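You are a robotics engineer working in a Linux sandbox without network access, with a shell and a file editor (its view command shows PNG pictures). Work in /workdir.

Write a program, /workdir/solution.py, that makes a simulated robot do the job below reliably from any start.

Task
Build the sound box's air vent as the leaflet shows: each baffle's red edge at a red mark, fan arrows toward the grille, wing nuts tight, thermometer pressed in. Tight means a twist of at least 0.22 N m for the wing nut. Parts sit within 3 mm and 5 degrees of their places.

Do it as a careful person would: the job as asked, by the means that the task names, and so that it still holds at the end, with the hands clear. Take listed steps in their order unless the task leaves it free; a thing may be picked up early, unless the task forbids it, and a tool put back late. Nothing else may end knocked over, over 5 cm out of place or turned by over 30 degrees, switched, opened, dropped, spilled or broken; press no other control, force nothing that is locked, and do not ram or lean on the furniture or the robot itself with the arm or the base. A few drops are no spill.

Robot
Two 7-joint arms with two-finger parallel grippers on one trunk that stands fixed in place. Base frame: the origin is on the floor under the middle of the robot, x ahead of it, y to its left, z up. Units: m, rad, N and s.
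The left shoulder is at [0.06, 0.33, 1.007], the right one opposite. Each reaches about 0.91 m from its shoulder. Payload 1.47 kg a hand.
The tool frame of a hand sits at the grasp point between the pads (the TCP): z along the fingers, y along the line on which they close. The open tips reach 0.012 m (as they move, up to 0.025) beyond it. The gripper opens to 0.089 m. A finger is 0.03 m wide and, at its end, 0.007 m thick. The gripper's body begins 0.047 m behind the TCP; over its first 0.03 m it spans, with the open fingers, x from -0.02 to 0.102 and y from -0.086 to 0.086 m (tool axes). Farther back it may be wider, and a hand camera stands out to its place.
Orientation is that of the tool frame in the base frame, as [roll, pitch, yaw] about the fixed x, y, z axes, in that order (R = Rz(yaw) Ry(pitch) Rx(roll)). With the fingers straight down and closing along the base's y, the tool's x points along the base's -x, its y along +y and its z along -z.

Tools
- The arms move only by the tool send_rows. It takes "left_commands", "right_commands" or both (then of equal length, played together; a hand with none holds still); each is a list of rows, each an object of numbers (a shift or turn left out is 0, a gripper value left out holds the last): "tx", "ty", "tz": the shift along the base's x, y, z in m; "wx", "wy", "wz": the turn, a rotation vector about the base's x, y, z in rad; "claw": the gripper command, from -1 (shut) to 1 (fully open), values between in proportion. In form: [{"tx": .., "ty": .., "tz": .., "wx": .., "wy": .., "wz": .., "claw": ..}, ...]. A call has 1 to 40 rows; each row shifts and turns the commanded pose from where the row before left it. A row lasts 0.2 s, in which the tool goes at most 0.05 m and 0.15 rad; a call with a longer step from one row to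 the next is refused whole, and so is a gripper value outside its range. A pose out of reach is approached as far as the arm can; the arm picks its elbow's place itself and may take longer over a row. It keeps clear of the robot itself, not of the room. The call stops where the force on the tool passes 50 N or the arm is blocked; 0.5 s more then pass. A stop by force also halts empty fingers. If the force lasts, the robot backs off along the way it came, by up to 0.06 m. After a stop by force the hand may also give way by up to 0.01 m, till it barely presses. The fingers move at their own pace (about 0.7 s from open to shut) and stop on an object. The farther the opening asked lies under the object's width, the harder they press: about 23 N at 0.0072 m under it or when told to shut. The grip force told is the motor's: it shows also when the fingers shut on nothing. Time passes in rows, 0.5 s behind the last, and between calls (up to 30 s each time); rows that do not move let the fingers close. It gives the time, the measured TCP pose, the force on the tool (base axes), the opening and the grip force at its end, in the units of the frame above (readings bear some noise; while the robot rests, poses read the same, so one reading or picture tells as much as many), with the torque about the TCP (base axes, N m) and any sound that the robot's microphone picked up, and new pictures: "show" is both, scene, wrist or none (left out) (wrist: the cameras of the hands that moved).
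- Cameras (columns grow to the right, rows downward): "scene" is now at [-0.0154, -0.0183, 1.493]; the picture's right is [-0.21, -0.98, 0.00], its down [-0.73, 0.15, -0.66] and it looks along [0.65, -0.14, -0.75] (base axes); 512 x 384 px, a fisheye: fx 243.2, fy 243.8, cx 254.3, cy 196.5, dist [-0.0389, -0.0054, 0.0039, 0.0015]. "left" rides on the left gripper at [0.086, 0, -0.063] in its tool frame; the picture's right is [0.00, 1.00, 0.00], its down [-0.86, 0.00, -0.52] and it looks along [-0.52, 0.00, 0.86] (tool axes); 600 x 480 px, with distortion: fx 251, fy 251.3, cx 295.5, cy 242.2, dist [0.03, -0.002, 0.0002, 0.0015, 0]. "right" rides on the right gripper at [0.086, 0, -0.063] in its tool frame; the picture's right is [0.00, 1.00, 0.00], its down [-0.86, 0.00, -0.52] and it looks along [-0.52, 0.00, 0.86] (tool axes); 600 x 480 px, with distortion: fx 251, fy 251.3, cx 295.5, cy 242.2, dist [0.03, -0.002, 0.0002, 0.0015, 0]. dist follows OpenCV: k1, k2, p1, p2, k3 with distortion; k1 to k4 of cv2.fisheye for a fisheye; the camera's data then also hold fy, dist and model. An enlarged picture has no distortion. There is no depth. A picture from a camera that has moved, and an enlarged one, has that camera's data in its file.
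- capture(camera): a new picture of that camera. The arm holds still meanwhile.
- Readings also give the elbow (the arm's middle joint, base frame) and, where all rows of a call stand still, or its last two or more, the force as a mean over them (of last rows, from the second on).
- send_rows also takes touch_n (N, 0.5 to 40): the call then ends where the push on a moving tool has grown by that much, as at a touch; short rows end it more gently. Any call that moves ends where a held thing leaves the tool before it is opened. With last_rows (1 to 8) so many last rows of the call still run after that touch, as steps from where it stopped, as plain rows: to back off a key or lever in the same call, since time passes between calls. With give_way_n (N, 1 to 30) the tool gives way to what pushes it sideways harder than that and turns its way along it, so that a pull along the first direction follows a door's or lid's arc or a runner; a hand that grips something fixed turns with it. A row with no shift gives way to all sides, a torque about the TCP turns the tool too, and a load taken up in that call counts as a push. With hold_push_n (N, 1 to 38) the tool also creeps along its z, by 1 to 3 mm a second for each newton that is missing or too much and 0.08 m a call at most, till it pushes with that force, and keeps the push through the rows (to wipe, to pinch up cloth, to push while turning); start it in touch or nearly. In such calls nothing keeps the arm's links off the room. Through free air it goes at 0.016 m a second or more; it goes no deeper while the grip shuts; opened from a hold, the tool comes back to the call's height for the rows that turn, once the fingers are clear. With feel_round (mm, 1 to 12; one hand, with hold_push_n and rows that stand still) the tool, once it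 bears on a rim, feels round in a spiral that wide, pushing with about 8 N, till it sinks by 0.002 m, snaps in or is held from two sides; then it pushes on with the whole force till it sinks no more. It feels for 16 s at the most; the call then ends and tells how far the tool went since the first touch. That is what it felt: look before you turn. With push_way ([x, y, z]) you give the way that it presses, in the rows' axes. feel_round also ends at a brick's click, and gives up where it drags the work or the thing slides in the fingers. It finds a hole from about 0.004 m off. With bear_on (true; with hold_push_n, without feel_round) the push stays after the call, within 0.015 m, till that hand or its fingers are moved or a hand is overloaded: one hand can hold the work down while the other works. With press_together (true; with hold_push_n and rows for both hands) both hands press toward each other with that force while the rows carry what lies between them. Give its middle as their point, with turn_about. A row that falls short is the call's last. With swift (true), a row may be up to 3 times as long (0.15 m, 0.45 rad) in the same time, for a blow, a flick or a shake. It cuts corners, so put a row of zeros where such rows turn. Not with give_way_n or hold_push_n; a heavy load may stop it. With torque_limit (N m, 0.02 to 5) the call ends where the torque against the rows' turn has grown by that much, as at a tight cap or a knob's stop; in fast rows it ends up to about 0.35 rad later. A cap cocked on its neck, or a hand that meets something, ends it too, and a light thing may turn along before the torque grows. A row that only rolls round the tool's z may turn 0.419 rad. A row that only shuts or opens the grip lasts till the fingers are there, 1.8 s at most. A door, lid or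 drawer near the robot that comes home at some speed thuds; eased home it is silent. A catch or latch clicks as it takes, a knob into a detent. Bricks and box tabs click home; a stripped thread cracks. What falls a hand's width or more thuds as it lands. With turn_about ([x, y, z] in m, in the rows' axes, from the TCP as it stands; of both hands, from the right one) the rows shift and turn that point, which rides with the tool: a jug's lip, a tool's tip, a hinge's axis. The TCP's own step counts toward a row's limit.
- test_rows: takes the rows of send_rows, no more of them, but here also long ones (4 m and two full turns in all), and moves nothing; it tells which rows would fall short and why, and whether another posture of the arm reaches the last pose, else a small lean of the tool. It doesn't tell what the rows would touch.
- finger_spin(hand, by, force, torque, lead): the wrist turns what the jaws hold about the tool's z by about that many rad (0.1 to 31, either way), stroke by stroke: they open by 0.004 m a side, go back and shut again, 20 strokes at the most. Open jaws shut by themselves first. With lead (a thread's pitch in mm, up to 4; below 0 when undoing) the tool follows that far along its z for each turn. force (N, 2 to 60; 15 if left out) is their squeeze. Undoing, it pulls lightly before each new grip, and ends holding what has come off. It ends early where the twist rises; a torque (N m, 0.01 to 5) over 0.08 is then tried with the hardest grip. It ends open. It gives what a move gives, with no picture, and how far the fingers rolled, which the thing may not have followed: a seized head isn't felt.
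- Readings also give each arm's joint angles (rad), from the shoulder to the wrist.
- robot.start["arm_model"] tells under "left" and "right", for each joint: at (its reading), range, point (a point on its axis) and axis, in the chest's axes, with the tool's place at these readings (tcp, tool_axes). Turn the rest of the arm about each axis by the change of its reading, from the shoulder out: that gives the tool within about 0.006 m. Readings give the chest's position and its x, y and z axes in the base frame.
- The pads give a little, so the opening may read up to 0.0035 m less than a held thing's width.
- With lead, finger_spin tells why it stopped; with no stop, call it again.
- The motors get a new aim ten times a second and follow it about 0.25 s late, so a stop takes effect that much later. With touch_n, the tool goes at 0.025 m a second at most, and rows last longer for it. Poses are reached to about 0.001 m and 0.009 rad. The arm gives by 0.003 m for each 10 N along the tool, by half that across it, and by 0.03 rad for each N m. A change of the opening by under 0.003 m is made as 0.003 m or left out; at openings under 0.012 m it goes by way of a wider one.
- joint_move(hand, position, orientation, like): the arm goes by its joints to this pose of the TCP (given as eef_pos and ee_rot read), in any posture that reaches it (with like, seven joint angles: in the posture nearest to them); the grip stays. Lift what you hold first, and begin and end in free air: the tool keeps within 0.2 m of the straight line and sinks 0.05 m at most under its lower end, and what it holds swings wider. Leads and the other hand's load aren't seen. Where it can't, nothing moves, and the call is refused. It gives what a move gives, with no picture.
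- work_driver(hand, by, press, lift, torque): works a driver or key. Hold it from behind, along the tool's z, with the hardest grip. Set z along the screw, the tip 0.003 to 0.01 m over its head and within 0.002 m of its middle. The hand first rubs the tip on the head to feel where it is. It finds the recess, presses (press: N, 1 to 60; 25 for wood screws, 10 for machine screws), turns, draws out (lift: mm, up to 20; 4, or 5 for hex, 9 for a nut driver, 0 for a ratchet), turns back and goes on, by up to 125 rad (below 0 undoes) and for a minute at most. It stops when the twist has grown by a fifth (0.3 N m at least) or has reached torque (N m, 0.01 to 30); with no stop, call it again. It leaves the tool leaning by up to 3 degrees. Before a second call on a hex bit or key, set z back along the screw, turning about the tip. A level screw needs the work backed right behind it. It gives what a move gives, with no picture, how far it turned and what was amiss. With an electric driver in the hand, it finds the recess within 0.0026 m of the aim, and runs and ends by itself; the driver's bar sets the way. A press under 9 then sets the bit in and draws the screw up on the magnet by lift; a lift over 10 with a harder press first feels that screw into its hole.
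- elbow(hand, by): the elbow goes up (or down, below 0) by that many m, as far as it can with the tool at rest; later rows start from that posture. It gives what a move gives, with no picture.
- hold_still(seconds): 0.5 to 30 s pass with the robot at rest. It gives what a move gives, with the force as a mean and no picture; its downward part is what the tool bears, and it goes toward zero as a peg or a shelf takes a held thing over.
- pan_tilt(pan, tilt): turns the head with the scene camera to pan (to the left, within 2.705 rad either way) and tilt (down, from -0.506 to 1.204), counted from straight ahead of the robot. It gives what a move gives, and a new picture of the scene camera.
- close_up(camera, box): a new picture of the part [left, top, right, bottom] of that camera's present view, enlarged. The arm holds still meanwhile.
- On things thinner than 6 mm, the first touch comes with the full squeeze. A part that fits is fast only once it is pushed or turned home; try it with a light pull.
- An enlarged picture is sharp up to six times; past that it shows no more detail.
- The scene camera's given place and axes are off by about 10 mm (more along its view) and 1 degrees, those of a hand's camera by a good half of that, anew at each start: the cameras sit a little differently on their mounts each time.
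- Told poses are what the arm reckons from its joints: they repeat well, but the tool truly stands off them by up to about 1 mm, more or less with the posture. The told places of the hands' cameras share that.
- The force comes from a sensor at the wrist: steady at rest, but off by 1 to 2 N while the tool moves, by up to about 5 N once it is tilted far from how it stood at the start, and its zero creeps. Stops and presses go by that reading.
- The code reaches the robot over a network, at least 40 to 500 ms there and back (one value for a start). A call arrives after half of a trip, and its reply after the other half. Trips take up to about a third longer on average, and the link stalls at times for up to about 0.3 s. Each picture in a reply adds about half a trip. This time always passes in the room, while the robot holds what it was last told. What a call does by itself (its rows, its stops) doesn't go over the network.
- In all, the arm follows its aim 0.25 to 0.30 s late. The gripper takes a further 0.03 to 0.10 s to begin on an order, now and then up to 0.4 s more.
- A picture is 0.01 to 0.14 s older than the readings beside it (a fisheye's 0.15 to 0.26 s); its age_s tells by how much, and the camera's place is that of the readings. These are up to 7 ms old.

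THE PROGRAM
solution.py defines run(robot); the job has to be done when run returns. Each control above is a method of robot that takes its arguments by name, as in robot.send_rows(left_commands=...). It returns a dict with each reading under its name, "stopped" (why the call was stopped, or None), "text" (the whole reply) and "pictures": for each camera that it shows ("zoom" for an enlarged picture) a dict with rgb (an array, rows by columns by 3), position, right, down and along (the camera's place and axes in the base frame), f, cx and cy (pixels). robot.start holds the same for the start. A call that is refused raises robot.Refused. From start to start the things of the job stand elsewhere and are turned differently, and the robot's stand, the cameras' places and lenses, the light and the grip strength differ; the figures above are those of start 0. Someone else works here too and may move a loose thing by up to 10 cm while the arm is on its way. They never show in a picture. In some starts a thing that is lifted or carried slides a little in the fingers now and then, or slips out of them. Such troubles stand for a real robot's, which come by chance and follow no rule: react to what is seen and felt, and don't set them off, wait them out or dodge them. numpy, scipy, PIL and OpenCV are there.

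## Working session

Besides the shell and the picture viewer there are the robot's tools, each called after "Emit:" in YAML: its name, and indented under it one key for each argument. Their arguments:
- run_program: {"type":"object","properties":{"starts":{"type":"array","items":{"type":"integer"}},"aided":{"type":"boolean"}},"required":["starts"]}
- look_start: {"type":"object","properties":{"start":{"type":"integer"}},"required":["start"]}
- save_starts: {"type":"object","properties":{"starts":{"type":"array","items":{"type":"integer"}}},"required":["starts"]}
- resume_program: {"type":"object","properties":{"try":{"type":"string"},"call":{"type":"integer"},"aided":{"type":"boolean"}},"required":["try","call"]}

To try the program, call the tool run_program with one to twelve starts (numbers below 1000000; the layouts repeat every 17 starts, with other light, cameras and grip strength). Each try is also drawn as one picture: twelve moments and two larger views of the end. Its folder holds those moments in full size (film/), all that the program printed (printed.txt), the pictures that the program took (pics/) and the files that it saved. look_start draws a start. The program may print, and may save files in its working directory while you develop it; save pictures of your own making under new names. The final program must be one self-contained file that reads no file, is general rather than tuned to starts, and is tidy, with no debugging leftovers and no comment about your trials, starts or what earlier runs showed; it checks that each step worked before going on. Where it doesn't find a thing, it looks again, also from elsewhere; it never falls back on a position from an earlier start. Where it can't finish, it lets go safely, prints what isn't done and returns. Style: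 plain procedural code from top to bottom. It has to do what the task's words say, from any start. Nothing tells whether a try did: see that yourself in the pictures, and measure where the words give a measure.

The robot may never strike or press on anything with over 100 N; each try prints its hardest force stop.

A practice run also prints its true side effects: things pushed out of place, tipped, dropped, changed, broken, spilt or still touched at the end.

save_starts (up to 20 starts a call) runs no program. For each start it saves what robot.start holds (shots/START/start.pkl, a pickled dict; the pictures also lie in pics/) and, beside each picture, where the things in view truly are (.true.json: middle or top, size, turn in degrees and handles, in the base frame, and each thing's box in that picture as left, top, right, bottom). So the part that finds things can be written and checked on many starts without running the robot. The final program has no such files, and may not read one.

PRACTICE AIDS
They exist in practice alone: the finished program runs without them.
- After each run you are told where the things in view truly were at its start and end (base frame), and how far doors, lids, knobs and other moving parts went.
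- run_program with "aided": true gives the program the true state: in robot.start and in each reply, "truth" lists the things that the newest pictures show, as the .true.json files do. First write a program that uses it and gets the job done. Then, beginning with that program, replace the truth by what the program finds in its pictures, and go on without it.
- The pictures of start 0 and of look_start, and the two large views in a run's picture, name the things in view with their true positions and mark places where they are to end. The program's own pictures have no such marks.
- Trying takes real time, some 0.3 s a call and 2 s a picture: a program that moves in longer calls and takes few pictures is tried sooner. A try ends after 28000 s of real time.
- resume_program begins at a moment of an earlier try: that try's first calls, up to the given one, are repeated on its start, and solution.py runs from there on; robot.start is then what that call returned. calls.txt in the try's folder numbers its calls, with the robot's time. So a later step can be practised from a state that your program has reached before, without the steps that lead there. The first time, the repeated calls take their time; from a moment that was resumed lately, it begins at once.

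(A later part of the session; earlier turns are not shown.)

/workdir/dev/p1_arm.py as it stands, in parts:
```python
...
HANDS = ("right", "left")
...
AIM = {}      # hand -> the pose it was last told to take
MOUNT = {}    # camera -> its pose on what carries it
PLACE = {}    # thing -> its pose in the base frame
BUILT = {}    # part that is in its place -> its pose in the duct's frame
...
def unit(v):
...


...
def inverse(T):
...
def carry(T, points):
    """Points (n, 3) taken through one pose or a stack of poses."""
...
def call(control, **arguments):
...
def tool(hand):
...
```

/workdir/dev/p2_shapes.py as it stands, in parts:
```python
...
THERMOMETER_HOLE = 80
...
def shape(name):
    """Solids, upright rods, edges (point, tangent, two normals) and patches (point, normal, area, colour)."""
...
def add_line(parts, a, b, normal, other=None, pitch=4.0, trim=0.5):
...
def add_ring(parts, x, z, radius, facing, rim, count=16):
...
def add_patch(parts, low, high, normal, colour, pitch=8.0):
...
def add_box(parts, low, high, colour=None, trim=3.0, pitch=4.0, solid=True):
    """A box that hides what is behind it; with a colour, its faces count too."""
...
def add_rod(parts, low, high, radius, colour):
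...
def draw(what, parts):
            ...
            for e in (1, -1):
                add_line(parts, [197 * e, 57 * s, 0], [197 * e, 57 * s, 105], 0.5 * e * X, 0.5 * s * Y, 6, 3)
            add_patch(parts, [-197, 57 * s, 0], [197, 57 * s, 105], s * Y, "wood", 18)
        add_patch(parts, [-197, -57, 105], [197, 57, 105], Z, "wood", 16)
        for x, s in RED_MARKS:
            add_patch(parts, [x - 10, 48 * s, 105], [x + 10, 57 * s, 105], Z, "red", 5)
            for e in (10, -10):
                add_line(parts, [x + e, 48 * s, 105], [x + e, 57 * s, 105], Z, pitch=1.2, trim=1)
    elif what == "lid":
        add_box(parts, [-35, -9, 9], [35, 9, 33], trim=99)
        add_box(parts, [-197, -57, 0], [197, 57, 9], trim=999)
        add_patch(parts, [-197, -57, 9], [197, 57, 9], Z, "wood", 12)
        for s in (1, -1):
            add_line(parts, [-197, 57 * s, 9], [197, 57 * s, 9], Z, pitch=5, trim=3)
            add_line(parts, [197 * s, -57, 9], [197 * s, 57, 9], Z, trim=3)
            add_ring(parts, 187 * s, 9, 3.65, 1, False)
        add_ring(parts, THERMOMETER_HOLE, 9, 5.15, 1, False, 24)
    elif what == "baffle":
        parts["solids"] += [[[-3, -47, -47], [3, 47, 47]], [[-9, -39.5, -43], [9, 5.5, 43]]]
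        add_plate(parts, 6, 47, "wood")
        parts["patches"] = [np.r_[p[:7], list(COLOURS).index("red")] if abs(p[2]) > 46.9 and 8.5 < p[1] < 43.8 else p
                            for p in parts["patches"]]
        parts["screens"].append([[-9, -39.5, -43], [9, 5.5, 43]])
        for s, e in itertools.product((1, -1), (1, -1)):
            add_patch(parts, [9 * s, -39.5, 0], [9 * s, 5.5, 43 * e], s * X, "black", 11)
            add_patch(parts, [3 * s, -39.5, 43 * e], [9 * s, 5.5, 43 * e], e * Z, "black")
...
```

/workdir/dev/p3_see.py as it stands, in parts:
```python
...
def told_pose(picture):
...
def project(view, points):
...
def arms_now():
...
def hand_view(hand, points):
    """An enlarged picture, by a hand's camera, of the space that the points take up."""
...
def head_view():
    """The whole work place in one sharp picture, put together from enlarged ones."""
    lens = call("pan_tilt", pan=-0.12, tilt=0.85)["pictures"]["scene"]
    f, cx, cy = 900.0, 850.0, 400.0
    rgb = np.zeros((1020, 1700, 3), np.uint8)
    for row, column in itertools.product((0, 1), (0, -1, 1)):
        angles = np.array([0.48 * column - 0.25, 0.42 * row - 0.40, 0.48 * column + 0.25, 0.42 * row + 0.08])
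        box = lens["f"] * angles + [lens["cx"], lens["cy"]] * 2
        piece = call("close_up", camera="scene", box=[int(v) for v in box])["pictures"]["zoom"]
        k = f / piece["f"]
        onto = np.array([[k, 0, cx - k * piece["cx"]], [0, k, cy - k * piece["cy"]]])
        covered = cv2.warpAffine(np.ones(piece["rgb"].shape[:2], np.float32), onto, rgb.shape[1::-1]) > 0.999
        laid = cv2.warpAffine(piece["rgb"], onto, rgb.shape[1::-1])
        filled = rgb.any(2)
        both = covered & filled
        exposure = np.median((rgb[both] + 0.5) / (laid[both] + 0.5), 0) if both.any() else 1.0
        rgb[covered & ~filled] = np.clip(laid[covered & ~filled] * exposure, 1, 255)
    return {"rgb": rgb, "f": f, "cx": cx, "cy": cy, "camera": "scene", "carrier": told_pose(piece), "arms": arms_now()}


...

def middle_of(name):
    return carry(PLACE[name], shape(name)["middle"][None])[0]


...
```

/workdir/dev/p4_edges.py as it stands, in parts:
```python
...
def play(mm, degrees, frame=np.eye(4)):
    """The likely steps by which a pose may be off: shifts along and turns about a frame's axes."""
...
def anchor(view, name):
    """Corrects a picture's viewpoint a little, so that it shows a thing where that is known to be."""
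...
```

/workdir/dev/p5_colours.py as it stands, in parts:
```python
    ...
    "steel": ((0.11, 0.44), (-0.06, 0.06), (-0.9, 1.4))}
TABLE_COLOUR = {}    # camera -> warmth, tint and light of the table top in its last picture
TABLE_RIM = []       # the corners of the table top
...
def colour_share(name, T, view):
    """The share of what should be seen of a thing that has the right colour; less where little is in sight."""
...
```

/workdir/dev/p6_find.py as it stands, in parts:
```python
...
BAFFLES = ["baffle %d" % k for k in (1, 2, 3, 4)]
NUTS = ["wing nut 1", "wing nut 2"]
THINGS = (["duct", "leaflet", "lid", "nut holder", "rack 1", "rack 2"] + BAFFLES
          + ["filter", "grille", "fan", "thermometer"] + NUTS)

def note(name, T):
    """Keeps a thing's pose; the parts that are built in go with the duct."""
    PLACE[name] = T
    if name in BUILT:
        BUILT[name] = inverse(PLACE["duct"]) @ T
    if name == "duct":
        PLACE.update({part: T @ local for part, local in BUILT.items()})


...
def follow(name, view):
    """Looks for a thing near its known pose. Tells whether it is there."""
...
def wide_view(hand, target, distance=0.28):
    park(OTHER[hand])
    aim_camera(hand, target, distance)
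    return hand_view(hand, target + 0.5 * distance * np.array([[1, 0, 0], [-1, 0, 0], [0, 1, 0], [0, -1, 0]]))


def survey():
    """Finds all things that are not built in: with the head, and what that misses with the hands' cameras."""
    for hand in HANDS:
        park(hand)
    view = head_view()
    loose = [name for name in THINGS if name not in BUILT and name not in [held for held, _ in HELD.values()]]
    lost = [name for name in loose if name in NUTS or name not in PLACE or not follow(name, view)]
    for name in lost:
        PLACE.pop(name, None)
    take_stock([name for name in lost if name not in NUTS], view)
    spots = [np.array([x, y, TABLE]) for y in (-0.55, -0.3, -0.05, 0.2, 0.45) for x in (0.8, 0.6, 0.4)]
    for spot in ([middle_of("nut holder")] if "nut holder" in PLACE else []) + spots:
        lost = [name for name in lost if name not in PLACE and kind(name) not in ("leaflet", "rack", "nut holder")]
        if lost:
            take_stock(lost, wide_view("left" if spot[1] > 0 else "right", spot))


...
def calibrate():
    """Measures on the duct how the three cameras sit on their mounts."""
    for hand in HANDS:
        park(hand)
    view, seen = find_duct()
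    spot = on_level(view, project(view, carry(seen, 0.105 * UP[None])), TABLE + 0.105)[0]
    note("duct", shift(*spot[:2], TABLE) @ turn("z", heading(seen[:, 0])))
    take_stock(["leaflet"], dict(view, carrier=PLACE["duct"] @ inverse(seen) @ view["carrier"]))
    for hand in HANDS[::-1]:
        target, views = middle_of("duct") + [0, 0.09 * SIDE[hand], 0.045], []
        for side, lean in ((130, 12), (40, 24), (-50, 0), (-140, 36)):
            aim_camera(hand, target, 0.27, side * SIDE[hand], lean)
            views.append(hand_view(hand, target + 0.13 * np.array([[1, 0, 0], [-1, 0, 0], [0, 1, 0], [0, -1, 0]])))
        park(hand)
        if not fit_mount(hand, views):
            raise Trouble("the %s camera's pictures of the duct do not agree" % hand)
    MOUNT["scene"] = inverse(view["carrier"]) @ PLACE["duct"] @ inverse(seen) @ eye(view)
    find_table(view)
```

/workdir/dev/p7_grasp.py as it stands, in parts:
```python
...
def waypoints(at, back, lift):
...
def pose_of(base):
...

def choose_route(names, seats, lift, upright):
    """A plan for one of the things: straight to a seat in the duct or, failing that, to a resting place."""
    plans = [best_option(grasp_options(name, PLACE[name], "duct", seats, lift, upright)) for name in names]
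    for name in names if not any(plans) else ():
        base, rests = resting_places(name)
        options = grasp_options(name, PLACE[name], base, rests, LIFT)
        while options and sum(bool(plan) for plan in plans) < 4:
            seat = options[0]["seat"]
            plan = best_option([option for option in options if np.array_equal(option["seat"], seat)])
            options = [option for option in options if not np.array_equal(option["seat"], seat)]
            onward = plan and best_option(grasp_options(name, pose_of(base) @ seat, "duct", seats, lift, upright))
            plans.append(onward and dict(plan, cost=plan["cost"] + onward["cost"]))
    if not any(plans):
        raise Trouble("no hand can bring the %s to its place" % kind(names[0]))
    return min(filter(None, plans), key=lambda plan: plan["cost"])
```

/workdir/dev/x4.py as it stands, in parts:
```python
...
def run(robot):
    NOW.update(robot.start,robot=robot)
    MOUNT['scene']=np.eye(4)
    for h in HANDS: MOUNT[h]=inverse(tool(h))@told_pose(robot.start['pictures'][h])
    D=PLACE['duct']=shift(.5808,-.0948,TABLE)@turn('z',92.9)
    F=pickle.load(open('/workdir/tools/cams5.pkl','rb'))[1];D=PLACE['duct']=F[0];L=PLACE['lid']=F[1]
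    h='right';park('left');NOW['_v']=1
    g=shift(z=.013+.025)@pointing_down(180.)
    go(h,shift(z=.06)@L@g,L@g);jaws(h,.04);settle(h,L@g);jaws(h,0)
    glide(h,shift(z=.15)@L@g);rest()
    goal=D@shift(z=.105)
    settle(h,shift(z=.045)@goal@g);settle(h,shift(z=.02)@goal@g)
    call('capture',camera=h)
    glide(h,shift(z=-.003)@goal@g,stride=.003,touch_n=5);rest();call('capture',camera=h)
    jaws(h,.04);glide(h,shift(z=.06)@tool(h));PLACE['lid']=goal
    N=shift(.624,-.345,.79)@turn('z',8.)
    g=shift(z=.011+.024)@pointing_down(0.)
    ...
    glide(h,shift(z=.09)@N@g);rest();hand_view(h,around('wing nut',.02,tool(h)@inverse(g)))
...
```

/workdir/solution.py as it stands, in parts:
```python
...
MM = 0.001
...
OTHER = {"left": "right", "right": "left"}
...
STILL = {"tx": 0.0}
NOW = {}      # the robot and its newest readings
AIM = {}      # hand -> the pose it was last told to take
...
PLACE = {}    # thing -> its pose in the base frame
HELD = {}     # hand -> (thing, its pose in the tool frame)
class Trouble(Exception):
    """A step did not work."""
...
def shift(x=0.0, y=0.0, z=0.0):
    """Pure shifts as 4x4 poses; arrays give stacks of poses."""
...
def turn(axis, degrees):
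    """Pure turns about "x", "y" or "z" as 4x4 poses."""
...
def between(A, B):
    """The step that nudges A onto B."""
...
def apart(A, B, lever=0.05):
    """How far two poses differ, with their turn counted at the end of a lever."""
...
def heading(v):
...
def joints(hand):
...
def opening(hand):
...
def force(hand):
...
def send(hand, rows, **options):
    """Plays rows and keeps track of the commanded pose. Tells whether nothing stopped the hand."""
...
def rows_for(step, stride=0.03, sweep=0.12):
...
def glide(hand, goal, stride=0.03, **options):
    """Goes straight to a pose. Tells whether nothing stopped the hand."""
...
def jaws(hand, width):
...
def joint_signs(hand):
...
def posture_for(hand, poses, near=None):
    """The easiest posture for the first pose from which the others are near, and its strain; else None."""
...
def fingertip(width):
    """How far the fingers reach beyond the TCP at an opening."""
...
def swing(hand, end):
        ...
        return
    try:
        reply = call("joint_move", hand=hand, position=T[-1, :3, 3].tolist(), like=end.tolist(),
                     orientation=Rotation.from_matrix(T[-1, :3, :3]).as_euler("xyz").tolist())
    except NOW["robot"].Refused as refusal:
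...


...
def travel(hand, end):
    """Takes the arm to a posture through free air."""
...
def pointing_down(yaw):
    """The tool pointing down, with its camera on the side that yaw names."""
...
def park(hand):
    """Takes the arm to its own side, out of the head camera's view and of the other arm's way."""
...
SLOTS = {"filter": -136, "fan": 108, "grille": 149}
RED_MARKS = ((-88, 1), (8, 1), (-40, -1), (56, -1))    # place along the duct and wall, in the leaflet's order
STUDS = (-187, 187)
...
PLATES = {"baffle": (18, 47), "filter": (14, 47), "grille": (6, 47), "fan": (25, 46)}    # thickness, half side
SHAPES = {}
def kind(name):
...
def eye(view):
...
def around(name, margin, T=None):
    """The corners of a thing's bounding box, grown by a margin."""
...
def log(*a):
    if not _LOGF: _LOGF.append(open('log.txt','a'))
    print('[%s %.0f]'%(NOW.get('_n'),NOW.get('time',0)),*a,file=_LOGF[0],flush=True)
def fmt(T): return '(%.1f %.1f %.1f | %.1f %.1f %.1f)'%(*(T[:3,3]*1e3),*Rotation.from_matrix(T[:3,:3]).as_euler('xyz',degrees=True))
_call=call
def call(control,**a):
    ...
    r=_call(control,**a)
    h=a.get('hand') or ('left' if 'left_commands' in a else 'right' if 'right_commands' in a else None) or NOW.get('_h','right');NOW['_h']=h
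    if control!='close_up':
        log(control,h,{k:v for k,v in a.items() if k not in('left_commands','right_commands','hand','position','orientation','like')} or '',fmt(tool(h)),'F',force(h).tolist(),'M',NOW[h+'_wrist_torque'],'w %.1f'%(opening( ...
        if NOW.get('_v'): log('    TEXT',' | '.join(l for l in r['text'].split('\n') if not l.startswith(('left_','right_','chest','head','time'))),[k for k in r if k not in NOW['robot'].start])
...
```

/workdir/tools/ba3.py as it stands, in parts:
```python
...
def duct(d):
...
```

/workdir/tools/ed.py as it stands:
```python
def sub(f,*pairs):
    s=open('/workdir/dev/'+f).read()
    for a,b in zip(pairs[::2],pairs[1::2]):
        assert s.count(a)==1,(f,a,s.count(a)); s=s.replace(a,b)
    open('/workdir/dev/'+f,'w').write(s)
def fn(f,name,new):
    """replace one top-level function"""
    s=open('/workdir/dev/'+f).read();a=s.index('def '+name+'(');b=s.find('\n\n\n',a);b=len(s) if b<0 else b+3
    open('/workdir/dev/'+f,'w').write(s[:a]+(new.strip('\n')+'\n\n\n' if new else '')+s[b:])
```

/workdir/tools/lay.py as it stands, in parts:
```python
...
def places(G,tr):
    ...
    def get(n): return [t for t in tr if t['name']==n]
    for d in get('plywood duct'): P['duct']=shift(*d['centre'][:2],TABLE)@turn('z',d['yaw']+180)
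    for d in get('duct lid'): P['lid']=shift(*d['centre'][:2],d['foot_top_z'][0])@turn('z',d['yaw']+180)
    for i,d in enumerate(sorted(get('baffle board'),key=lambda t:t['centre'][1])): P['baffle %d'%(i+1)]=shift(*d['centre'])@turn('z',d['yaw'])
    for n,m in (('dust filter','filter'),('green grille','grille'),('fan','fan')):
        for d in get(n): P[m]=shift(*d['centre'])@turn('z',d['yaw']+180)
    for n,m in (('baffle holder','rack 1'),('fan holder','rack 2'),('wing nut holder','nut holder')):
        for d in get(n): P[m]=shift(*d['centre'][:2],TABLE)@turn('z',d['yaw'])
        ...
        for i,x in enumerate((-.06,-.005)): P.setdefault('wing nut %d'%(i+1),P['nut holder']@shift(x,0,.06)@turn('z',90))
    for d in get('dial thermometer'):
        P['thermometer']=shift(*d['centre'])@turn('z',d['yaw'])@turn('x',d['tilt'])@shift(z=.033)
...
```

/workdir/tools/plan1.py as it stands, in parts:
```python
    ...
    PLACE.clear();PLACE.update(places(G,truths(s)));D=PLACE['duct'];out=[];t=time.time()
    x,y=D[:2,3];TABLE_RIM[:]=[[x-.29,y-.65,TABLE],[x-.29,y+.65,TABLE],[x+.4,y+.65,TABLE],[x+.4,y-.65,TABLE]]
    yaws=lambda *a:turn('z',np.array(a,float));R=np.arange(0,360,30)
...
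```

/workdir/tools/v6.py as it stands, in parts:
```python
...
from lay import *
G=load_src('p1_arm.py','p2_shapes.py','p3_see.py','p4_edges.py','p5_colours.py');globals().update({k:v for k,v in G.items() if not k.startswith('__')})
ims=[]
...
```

```bash
cd /workdir; cat > /tmp/e.py <<'EOF'
import sys;sys.path.insert(0,'tools')
from ed import *
sub('p1_arm.py','''MOUNT = {}    # camera''','''LENS = {}     # camera -> a whole picture of it, for its focal length and size
MOUNT = {}    # camera''')
fn('p3_see.py','hand_view','''
def close_view(camera, points):
    """An enlarged picture of the space that the points take up."""
    lens = LENS[camera]
    size, centre = np.array(lens["rgb"].shape[1::-1]), np.array([lens["cx"], lens["cy"]])
    if camera in HANDS:
        spots = project(dict(lens, camera=camera, carrier=tool(camera)), points)
    else:
        rays = unit(carry(inverse(told_pose(lens) @ MOUNT[camera]), points))
        spots = centre + lens["f"] * unit(rays[:, :2]) * np.arccos(rays[:, 2:])
    spots = np.clip(spots, 0, size)
    half = np.minimum(np.maximum(np.ptp(spots, axis=0) / 2, 40), size / 2)
    middle = np.clip((spots.min(0) + spots.max(0)) / 2, half, size - half)
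    picture = call("close_up", camera=camera, box=[int(v) for v in np.r_[middle - half, middle + half]])["pictures"]["zoom"]
    return dict(picture, camera=camera, carrier=tool(camera) if camera in HANDS else told_pose(picture), arms=arms_now())
''')
sub('p3_see.py','''    lens = call("pan_tilt", pan=-0.12, tilt=0.85)["pictures"]["scene"]
''','''    lens = LENS["scene"] = call("pan_tilt", pan=-0.12, tilt=0.85)["pictures"]["scene"]
''','''def middle_of(name):''','''def square(point, half):
    return point + half * np.array([[1, 0, 0], [-1, 0, 0], [0, 1, 0], [0, -1, 0]])


def middle_of(name):''')
sub('p6_find.py','hand_view(hand, target + 0.5 * distance * np.array([[1, 0, 0], [-1, 0, 0], [0, 1, 0], [0, -1, 0]]))','close_view(hand, square(target, distance / 2))',
 'hand_view(hand, target + 0.13 * np.array([[1, 0, 0], [-1, 0, 0], [0, 1, 0], [0, -1, 0]]))','close_view(hand, square(target, 0.13))')
sub('p2_shapes.py','''    elif what == "lid":
        add_box(parts, [-35, -9, 9], [35, 9, 33], trim=99)
        add_box(parts, [-197, -57, 0], [197, 57, 9], trim=999)
        add_patch(parts, [-197, -57, 9], [197, 57, 9], Z, "wood", 12)
        for s in (1, -1):
            add_line(parts, [-197, 57 * s, 9], [197, 57 * s, 9], Z, pitch=5, trim=3)
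            add_line(parts, [197 * s, -57, 9], [197 * s, 57, 9], Z, trim=3)
            add_ring(parts, 187 * s, 9, 3.65, 1, False)
        add_ring(parts, THERMOMETER_HOLE, 9, 5.15, 1, False, 24)
''','''    elif what in ("lid", "closed duct"):
        top = 9 if what == "lid" else 114
        add_box(parts, [-35, -9, top], [35, 9, top + 24], trim=99)
        add_box(parts, [-197, -57, 0], [197, 57, top], trim=999)
        add_patch(parts, [-197, -57, top], [197, 57, top], Z, "wood", 12)
        add_ring(parts, THERMOMETER_HOLE, top, 5.15, 1, False, 24)
        for s in (1, -1):
            add_line(parts, [-197, 57 * s, top], [197, 57 * s, top], Z, pitch=5, trim=3)
            add_line(parts, [197 * s, -57, top], [197 * s, 57, top], Z, trim=3)
            if what == "lid":
                add_ring(parts, 187 * s, top, 3.65, 1, False)
            else:
                add_patch(parts, [-197, 57 * s, 0], [197, 57 * s, top], s * Y, "wood", 18)
    elif what == "stud":
        add_rod(parts, -5.5, -1, 3.0, "steel")
        add_ring(parts, 0, 0, 2.0, 1, False, 24)
''')
EOF
python3 /tmp/e.py; ls runs/009_start1/pics | head -30; ls runs/008_start1/pics | head -40
```

```text
089_right.json
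089_right.png
095_zoom.json
095_zoom.png
107_zoom.json
107_zoom.png
118_zoom.json
118_zoom.png
129_zoom.json
129_zoom.png
133_zoom.json
133_zoom.png
148_zoom.json
148_zoom.png
000_left.json
000_left.png
000_right.json
000_right.png
000_scene.json
000_scene.png
032_right.json
032_right.png
036_right.json
036_right.png
052_zoom.json
052_zoom.png
055_zoom.json
055_zoom.png
058_zoom.json
058_zoom.png
069_zoom.json
069_zoom.png
072_zoom.json
072_zoom.png
076_zoom.json
076_zoom.png
080_zoom.json
080_zoom.png
084_zoom.json
084_zoom.png
088_zoom.json
088_zoom.png
090_zoom.json
090_zoom.png
```

```bash
cd /workdir; P=runs/008_start1/pics; python3 tools/mont.py pics/m.png 3 560 $P/032_right.png $P/052_zoom.png $P/058_zoom.png $P/069_zoom.png $P/072_zoom.png runs/009_start1/pics/148_zoom.png
```

```text
(no output)
```

View /workdir/pics/m.png

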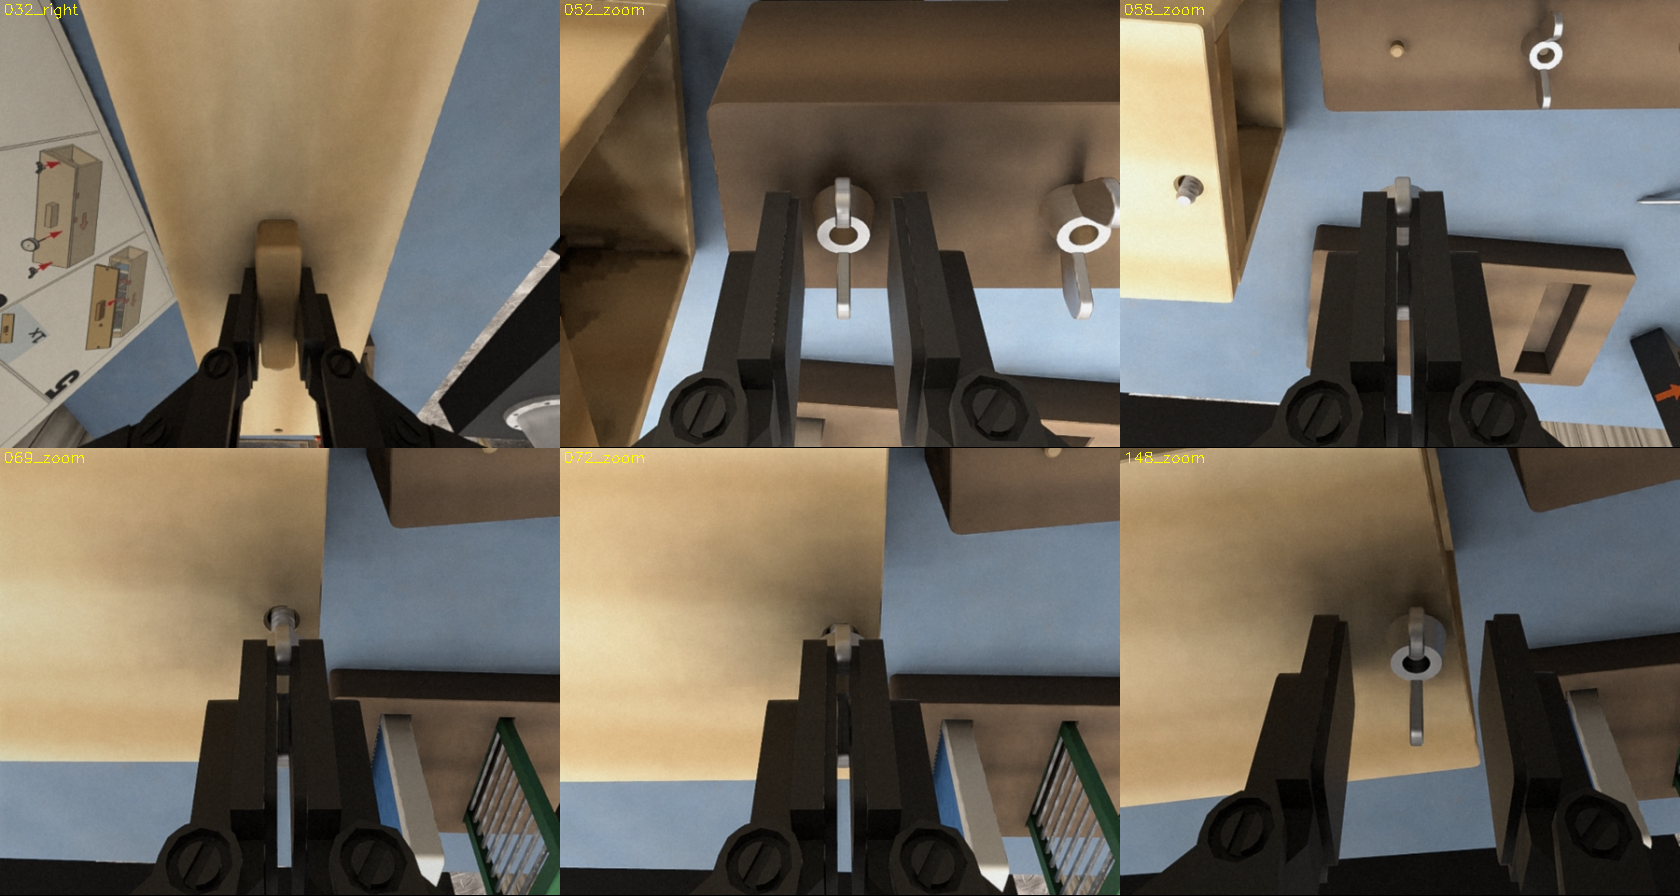

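```bash
cd /workdir; cat > dev/p8_handle.py <<'EOF'
# ---------------------------------------------------------------- picking up and putting down

def go_near(hand, poses):
    """Takes the hand through free air to the first of some poses, in a posture that suits the others too."""
    found = posture_for(hand, poses, joints(hand))
    if not found:
        raise Trouble("the %s hand does not reach" % hand)
    travel(hand, found[0])


def holds(hand, width):
    return -4.5 * MM < opening(hand) - width < 2.5 * MM and opening(hand) > 1.5 * MM


def take_hold(plan):
    """Looks at a thing from close by and grips it. Tells whether it stood as the plan has it."""
    name, hand, grasp = plan["name"], plan["hand"], plan["grasp"]
    at, before, lifted = waypoints(PLACE[name] @ grasp, APPROACH, LIFT)
    park(OTHER[hand])
    jaws(hand, plan["width"] + plan["room"])
    go_near(hand, [before, at, lifted])
    if not follow(name, close_view(hand, around(name, 0.015))):
        raise Trouble("the %s is not where it was" % kind(name))
    if apart(at, PLACE[name] @ grasp) > 0.012:
        return False
    at = PLACE[name] @ grasp
    if not (glide(hand, at @ shift(z=-0.045), touch_n=6) and glide(hand, at, 0.004, touch_n=4)):
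        glide(hand, before)
        raise Trouble("the fingers met something on their way to the %s" % kind(name))
    send(hand, [{"claw": -1.0}, STILL])
    if not holds(hand, plan["width"]):
        jaws(hand, plan["width"] + plan["room"])
        glide(hand, before)
        raise Trouble("the fingers did not close on the %s" % kind(name))
    off = (inverse(tool(hand)) @ at)[:3, 3]
    HELD[hand] = name, shift(off[0], 0, off[2]) @ inverse(grasp)
    return True


def check_hold(plan):
    if not holds(plan["hand"], plan["width"]):
        raise Trouble("the %s slipped out of the fingers" % kind(plan["name"]))


def let_go(plan):
    hand = plan["hand"]
    HELD.pop(hand)
    jaws(hand, plan["width"] + 10 * MM)
    glide(hand, AIM[hand] @ shift(z=-RETREAT), 0.01)


def hand_pose(plan, height=0.0):
    """The tool's pose with which the held thing is at a height above its seat."""
    return shift(z=height) @ pose_of(plan["base"]) @ plan["seat"] @ inverse(HELD[plan["hand"]][1])


def bring(plan):
    """Lifts the held thing and takes it above its seat."""
    hand = plan["hand"]
    glide(hand, shift(z=LIFT) @ AIM[hand], 0.01)
    check_hold(plan)
    at, behind_it, above = waypoints(hand_pose(plan), RETREAT, plan["lift"])
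    go_near(hand, [above, at, behind_it])
    check_hold(plan)


def sight_base(plan):
    if plan["base"] and not follow(plan["base"], close_view(plan["hand"], square(hand_pose(plan)[:3, 3], 0.3))):
        raise Trouble("the %s is not where it was" % kind(plan["base"]))


def sight_load(plan):
    """Measures how the held thing sits in the fingers."""
    name, hand = plan["name"], plan["hand"]
    views = [close_view(hand, around(name, 0.015))]
    for camera in (OTHER[hand], "scene") if plan["base"] else ():
        view = close_view(camera, np.r_[around(name, 0.02), around(plan["base"], 0.0)])
        if anchor(view, plan["base"]):
            views.append(view)
    T, share = fit(name, PLACE[name], views, play((2, 0.3, 2), (0.4, 2, 0.4), tool(hand)))
    HELD[hand] = name, inverse(tool(hand)) @ T


def lower(plan):
    """Lowers the held thing till it bears. Gives the height above its seat at which it does."""
    hand = plan["hand"]
    glide(hand, hand_pose(plan, plan["lift"] - 4 * MM), 0.004, touch_n=4)
    glide(hand, hand_pose(plan, -3 * MM), 0.003, touch_n=5)
    check_hold(plan)
    return tool(hand)[2, 3] - hand_pose(plan)[2, 3]


def put_down(plan):
    for _ in range(4):
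        sight_base(plan)
        sight_load(plan)
        if lower(plan) < 3 * MM:
            return let_go(plan)
        glide(plan["hand"], hand_pose(plan, plan["lift"]), 0.01)
    raise Trouble("the %s does not go down into its place" % kind(plan["name"]))


def fetch(names, seats, lift, upright=False):
    """Brings one of the things above a seat in the duct. Gives the plan by which it is held."""
    for _ in range(6):
        plan = choose_route(names, seats, lift, upright)
        if take_hold(plan):
            bring(plan)
            if plan["base"] == "duct":
                return plan
            put_down(plan)
    raise Trouble("the %s could not be taken the right way" % kind(names[0]))


EOF
cat > dev/p9_job.py <<'EOF'
# ---------------------------------------------------------------- the job

def confirm(plan, seat):
    """Checks that a part that was let go sits in its seat, and counts it as built in."""
    name = plan["name"]
    PLACE[name] = PLACE["duct"] @ seat
    seen = follow(name, close_view(plan["hand"], around(name, 0.015)))
    if not seen or apart(PLACE[name], PLACE["duct"] @ seat, 0.0) > 3.5 * MM:
        raise Trouble("the %s does not sit in its place" % kind(name))
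    BUILT[name] = seat


def put_in_plate(names, x, yaws):
    half = PLATES[kind(names[0])][1]
    plan = fetch([name for name in names if name not in BUILT], shift(x * MM, 0, (9 + half) * MM) @ turn("z", yaws), 0.105)
    put_down(plan)
    confirm(plan, plan["seat"])


def put_on_lid():
    plan = fetch(["lid"], shift(z=[0.105]), 0.03)
    put_down(plan)
    confirm(plan, plan["seat"])
    SHAPES["duct"] = shape("closed duct")
    for name in BUILT:
        del PLACE[name]


def wrist_angle(hand):
    return joints(hand)[6] * joint_signs(hand)[6]


def roll(hand, angle, sink=0.0, **options):
    """Turns the upright hand clockwise, as seen from above."""
    return send(hand, rows_for(np.array([0, 0, -sink, 0, 0, -angle]), sweep=0.4) + [STILL, STILL], **options)


def screw_on_nut(x):
    plan = fetch([name for name in NUTS if name not in BUILT], shift(x * MM, 0, 0.12) @ turn("z", np.arange(0, 360, 30)), 0.03, True)
    hand = plan["hand"]
    roll(hand, np.pi / 2 - wrist_angle(hand))
    sight_base(plan)
    stud = PLACE["duct"] @ shift(x * MM, 0, 0.12)
    views = [close_view(hand, around("stud", 0.01, stud))]
    roll(hand, -np.pi)
    views.append(close_view(hand, around("stud", 0.01, stud)))
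    stud, share = fit("stud", stud, views, play(1.5, 0))
    nut = AIM[hand] @ HELD[hand][1]
    goal = shift(*(stud - nut)[:3, 3]) @ AIM[hand]
    glide(hand, shift(z=4 * MM) @ goal, 0.005)
    glide(hand, shift(z=-4 * MM) @ goal, 0.001, touch_n=3)
    for _ in range(16):
        if not roll(hand, np.pi, 0.5 * MM, torque_limit=0.12):
            break
        jaws(hand, 0.048)
        roll(hand, -np.pi)
        jaws(hand, 0.0)
    for _ in range(12):
        roll(hand, 0.06)
        if NOW[hand + "_wrist_torque"][2] > 0.35:
            break
    let_go(plan)
    BUILT[plan["name"]] = inverse(PLACE["duct"]) @ PLACE[plan["name"]]


def press_in_thermometer():
    plan = fetch(["thermometer"], shift(THERMOMETER_HOLE * MM, 0, 0.133) @ turn("z", np.arange(0, 360, 30)), 0.065)
    hand = plan["hand"]
    put_down(plan)
    jaws(hand, 0.0)
    top = carry(PLACE["duct"], np.array([[THERMOMETER_HOLE * MM, 0, 0.13]]))[0]
    at = shift(*top) @ pointing_down(heading(AIM[hand][:, 0])) @ shift(z=-fingertip(0.0))
    go_near(hand, [shift(z=0.03) @ at, at])
    glide(hand, at, 0.002, touch_n=3)
    for _ in range(16):
        send(hand, [{"tz": -1.2 * MM}, STILL, STILL])
        if force(hand)[2] > 30:
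            break
    glide(hand, shift(z=0.05) @ at)
    confirm(plan, shift(z=-9 * MM) @ plan["seat"])


STEPS = ([("the %s is not in its slot" % name, put_in_plate, ([name], x, [0.0] if name == "fan" else [0.0, 180.0]))
          for name, x in SLOTS.items()]
         + [("a baffle is not in its slot", put_in_plate, (BAFFLES, x, [90.0 - 90.0 * wall])) for x, wall in RED_MARKS]
         + [("the lid is not on", put_on_lid, ())]
         + [("a wing nut is not tight", screw_on_nut, (x,)) for x in STUDS]
         + [("the thermometer is not pressed in", press_in_thermometer, ())])


def run(robot):
    NOW.update(robot.start, robot=robot)
    LENS.update(robot.start["pictures"])
    MOUNT["scene"] = np.eye(4)
    for hand in HANDS:
        AIM[hand], MOUNT[hand] = tool(hand), inverse(tool(hand)) @ told_pose(LENS[hand])
    calibrate()
    survey()
    for text, step, arguments in STEPS:
        step(*arguments)
    for hand in HANDS:
        park(hand)
EOF
python3 - <<'EOF'
import sys;sys.path.insert(0,'tools')
from ed import *
sub('p6_find.py','for part, local in BUILT.items()})','for part, local in BUILT.items() if part in PLACE})')
EOF
cat > dev/x_log.py <<'EOF'


import pickle,os,sys,time as _time,copy as _copy,traceback
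sys.path.insert(0,'/workdir/tools')
import lay as _lay
_LOGF=[];_TRUE={}
def log(*a):
    if not _LOGF: _LOGF.append(open('log.txt','a'))
    print('[%s %.0f]'%(NOW.get('_n'),NOW.get('time',0)),*a,file=_LOGF[0],flush=True)
def fmt(T): return '(%.1f %.1f %.1f | %.1f %.1f %.1f)'%(*(T[:3,3]*1e3),*Rotation.from_matrix(T[:3,:3]).as_euler('xyz',degrees=True))
def fst(e): return '(%.1f %.1f %.1f | %.1f %.1f %.1f)'%(*(e[:3]*1e3),*np.degrees(e[3:]))
_NAMES={'duct':'plywood duct','lid':'duct lid','baffle':'baffle board','filter':'dust filter','grille':'green grille','fan':'fan','wing nut':'wing nut','thermometer':'dial thermometer','nut holder':'wing nut holder'}
_MID={'duct':.06,'lid':.0165,'wing nut':.0095,'thermometer':-.033,'nut holder':.03}
def terr(name,T):
    c=carry(T,np.array([[0,0,_MID.get(kind(name),0)]]))[0]
    L=[t for t in NOW.get('truth') or [] if t['name']==_NAMES.get(kind(name))]
    if not L: return ''
    t=min(L,key=lambda t:np.linalg.norm(c-t['centre']))
    return 'ERR(%.1f %.1f %.1f yaw %.0f tilt %.0f/%s)'%(*((c-t['centre'])*1e3),(heading(T[:,0])-t['yaw']+90)%180-90,np.degrees(np.arccos(np.clip(T[2,2],-1,1))),t['tilt'])
_STATE=('AIM','LENS','MOUNT','PLACE','BUILT','HELD','TABLE_COLOUR','TABLE_RIM')
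def _state(skip=()): return dict({k:_copy.deepcopy(globals()[k]) for k in _STATE if k not in skip},now={k:v for k,v in NOW.items() if k not in('robot','pictures')},closed='lid' in BUILT and 'lid' not in PLACE)
def _keep(v):
    os.makedirs('views',exist_ok=True);v['n']=NOW['_n']
    pickle.dump(dict(_state(('LENS',)),view=dict({k:x for k,x in v.items() if k!='rgb'},png=cv2.imencode('.png',v['rgb'])[1] if v['rgb'].shape[1]>1000 else None)),open('views/%03d.pkl'%NOW['_n'],'wb'));return v
_call=call
def call(control,**a):
    NOW['_n']=NOW.get('_n',0)+1
    try: r=_call(control,**a)
    except Exception as e: log('REFUSED',control,e);raise
    h=a.get('hand') or ('left' if 'left_commands' in a else 'right' if 'right_commands' in a else None) or NOW.get('_h','right');NOW['_h']=h
    if control!='close_up':
        log('  .',control[:5],h[0],{k:v for k,v in a.items() if k not in('left_commands','right_commands','hand','position','orientation','like','seconds')} or '',fmt(tool(h)),'F',force(h).tolist(),'M',NOW[h+'_wrist_torque'],'w %.1f'%(opening(h)*1e3),'g',NOW[h+'_grasp_force'],'STOP '+str(r['stopped']).replace('; the commanded pose is now the measured one','') if r['stopped'] else '',r.get('heard') or '')
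    return r
def _wrap(name,after):
    f=globals()[name]
    def g(*a,**k):
        t=_time.time();pre=_copy.copy(PLACE);r=f(*a,**k);after(r,pre,_time.time()-t,*a,**k);return r
    globals()[name]=g
def _who(): return [f.name for f in traceback.extract_stack() if f.name not in('g','<lambda>','_who','_fit')][-1]
def _fit(r,pre,t,name,T,views,steps):
    w=_who()
    if w not in('search',): log('fit',w,name,[(v['camera'][0],v.get('n')) for v in views],'share %.2f'%r[1],'d',fst(between(T,r[0])),terr(name,r[0]))
_wrap('fit',_fit)
_wrap('close_view',lambda r,*a:_keep(r));_wrap('head_view',lambda r,*a:_keep(r))
_wrap('follow',lambda r,pre,t,name,view,*a:log('FOLLOW',name,r,'colour %.2f'%colour_share(name,PLACE[name],view)))
_wrap('search',lambda r,pre,t,name,*a,**k:log('SEARCH',name,['%.2f'%m for m,_ in r[:3]],r and fmt(r[0][1]),r and terr(name,r[0][1]),'%.1fs'%t))
_wrap('choose_route',lambda p,pre,t,*a:log('PLAN',p['name'],p['hand'],'to',p['base'],'cost %.1f'%p['cost'],'grasp',fmt(p['grasp']),'%.1fs'%t))
_wrap('fit_mount',lambda r,pre,t,hand,views:log('MOUNT',hand,r,fst(between(inverse(views[0]['carrier'])@told_pose(views[0]),MOUNT[hand])),fmt(PLACE['duct']),terr('duct',PLACE['duct'])))
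_wrap('lower',lambda r,pre,t,plan:log('LOWER',plan['name'],'%.1f'%(r*1e3)))
def _tinit(self,*a): Exception.__init__(self,*a);log('TROUBLE',*a)
Trouble.__init__=_tinit
def _step(k,f):
    def g(*a):
        log('STEP',k,f.__name__,a,'real %.0f cpu %.0f'%(_time.time()-_T0,_time.process_time()));pickle.dump(_state(),open('step%d_%d.pkl'%(k,NOW.get('_n',0)),'wb'));return f(*a)
    return g
_T0=_time.time()
STEPS=[(t,_step(k,f),a) for k,(t,f,a) in enumerate(STEPS)]
EOF
cat > tools/mk.sh <<'EOF'
#!/bin/bash
cd /workdir; cat dev/p*.py "$@" > solution.py; python3 -m pyflakes solution.py 2>/dev/null | grep -v "redefinition\|imported but" ; python3 -m py_compile solution.py
EOF
chmod +x tools/mk.sh; tools/mk.sh dev/x_log.py
```

```text
(no output)
```

Emit:
run_program:
  starts: [1]
  aided: true

```text
start 1: the program crashed; ended at 381 s after 231 calls; force stops 0; side effects: vent lid is still touched; picture: runs/011_start1/film.png
truly, at the start (base frame, m): plywood duct middle [0.581, -0.095, 0.79], turned -87.0 degrees; green grille middle [0.408, -0.412, 0.781], turned -89.0 degrees; fan middle [0.357, -0.592, 0.776], turned 136.0 degrees; baffle board middle [0.447, 0.319, 0.781], turned -78.0 degrees; baffle board middle [0.458, 0.271, 0.781], turned -78.0 degrees; baffle board middle [0.468, 0.222, 0.781], turned -78.0 degrees; baffle board middle [0.479, 0.173, 0.781], turned -78.0 degrees; dust filter middle [0.407, -0.352, 0.781], turned -89.0 degrees; duct lid middle [0.352, -0.094, 0.746], turned -91.0 degrees; wing nut middle [0.624, -0.345, 0.799], turned 8.0 degrees; wing nut middle [0.631, -0.399, 0.799], turned 8.0 degrees; dial thermometer middle [0.525, -0.541, 0.742], turned 26.0 degrees; baffle holder middle [0.463, 0.246, 0.741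], turned -78.0 degrees; fan holder middle [0.408, -0.417, 0.741], turned -89.0 degrees; wing nut holder middle [0.632, -0.404, 0.762], turned -82.0 degrees
truly, at the end (base frame, m): plywood duct middle [0.581, -0.095, 0.79], turned -87.0 degrees; baffle board middle [0.579, -0.039, 0.786], turned -87.0 degrees; baffle board middle [0.584, -0.135, 0.786], turned -87.0 degrees; baffle board middle [0.58, -0.087, 0.786], turned 93.0 degrees; baffle board middle [0.585, -0.183, 0.786], turned 93.0 degrees; duct lid middle [0.581, -0.095, 0.881], turned -87.0 degrees; dial thermometer middle [0.525, -0.541, 0.742], turned 26.0 degrees; leaflet middle [0.826, -0.129, 0.863], turned -82.0 degrees; wing nut holder middle [0.632, -0.404, 0.762], turned -82.0 degrees; baffle holder middle [0.463, 0.246, 0.741], turned -78.0 degrees; fan holder middle [0.408, -0.417, 0.741], turned -89.0 degrees
Traceback (most recent call last):
  File "solution.py", line 1495, in run
    step(*arguments)
    ~~~~^^^^^^^^^^^^
  File "solution.py", line 1551, in g
    log('STEP',k,f.__name__,a,'real %.0f cpu %.0f'%(_time.time()-_T0,_time.process_time()));pickle.dump(_state(),open('step%d_%d.pkl'%(k,NOW.get('_n',0)),'wb'));return f(*a)
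                                                                                                                                                                        ~^^^^
  File "solution.py", line 1417, in put_on_lid
    put_down(plan)
    ~~~~~~~~^^^^^^
  File "solution.py", line 1376, in put_down
    sight_base(plan)
    ~~~~~~~~~~^^^^^^
  File "solution.py", line 1350, in sight_base
    raise Trouble("the %s is not where it was" % kind(plan["base"]))
<run_path>.Trouble: the duct is not where it was
```

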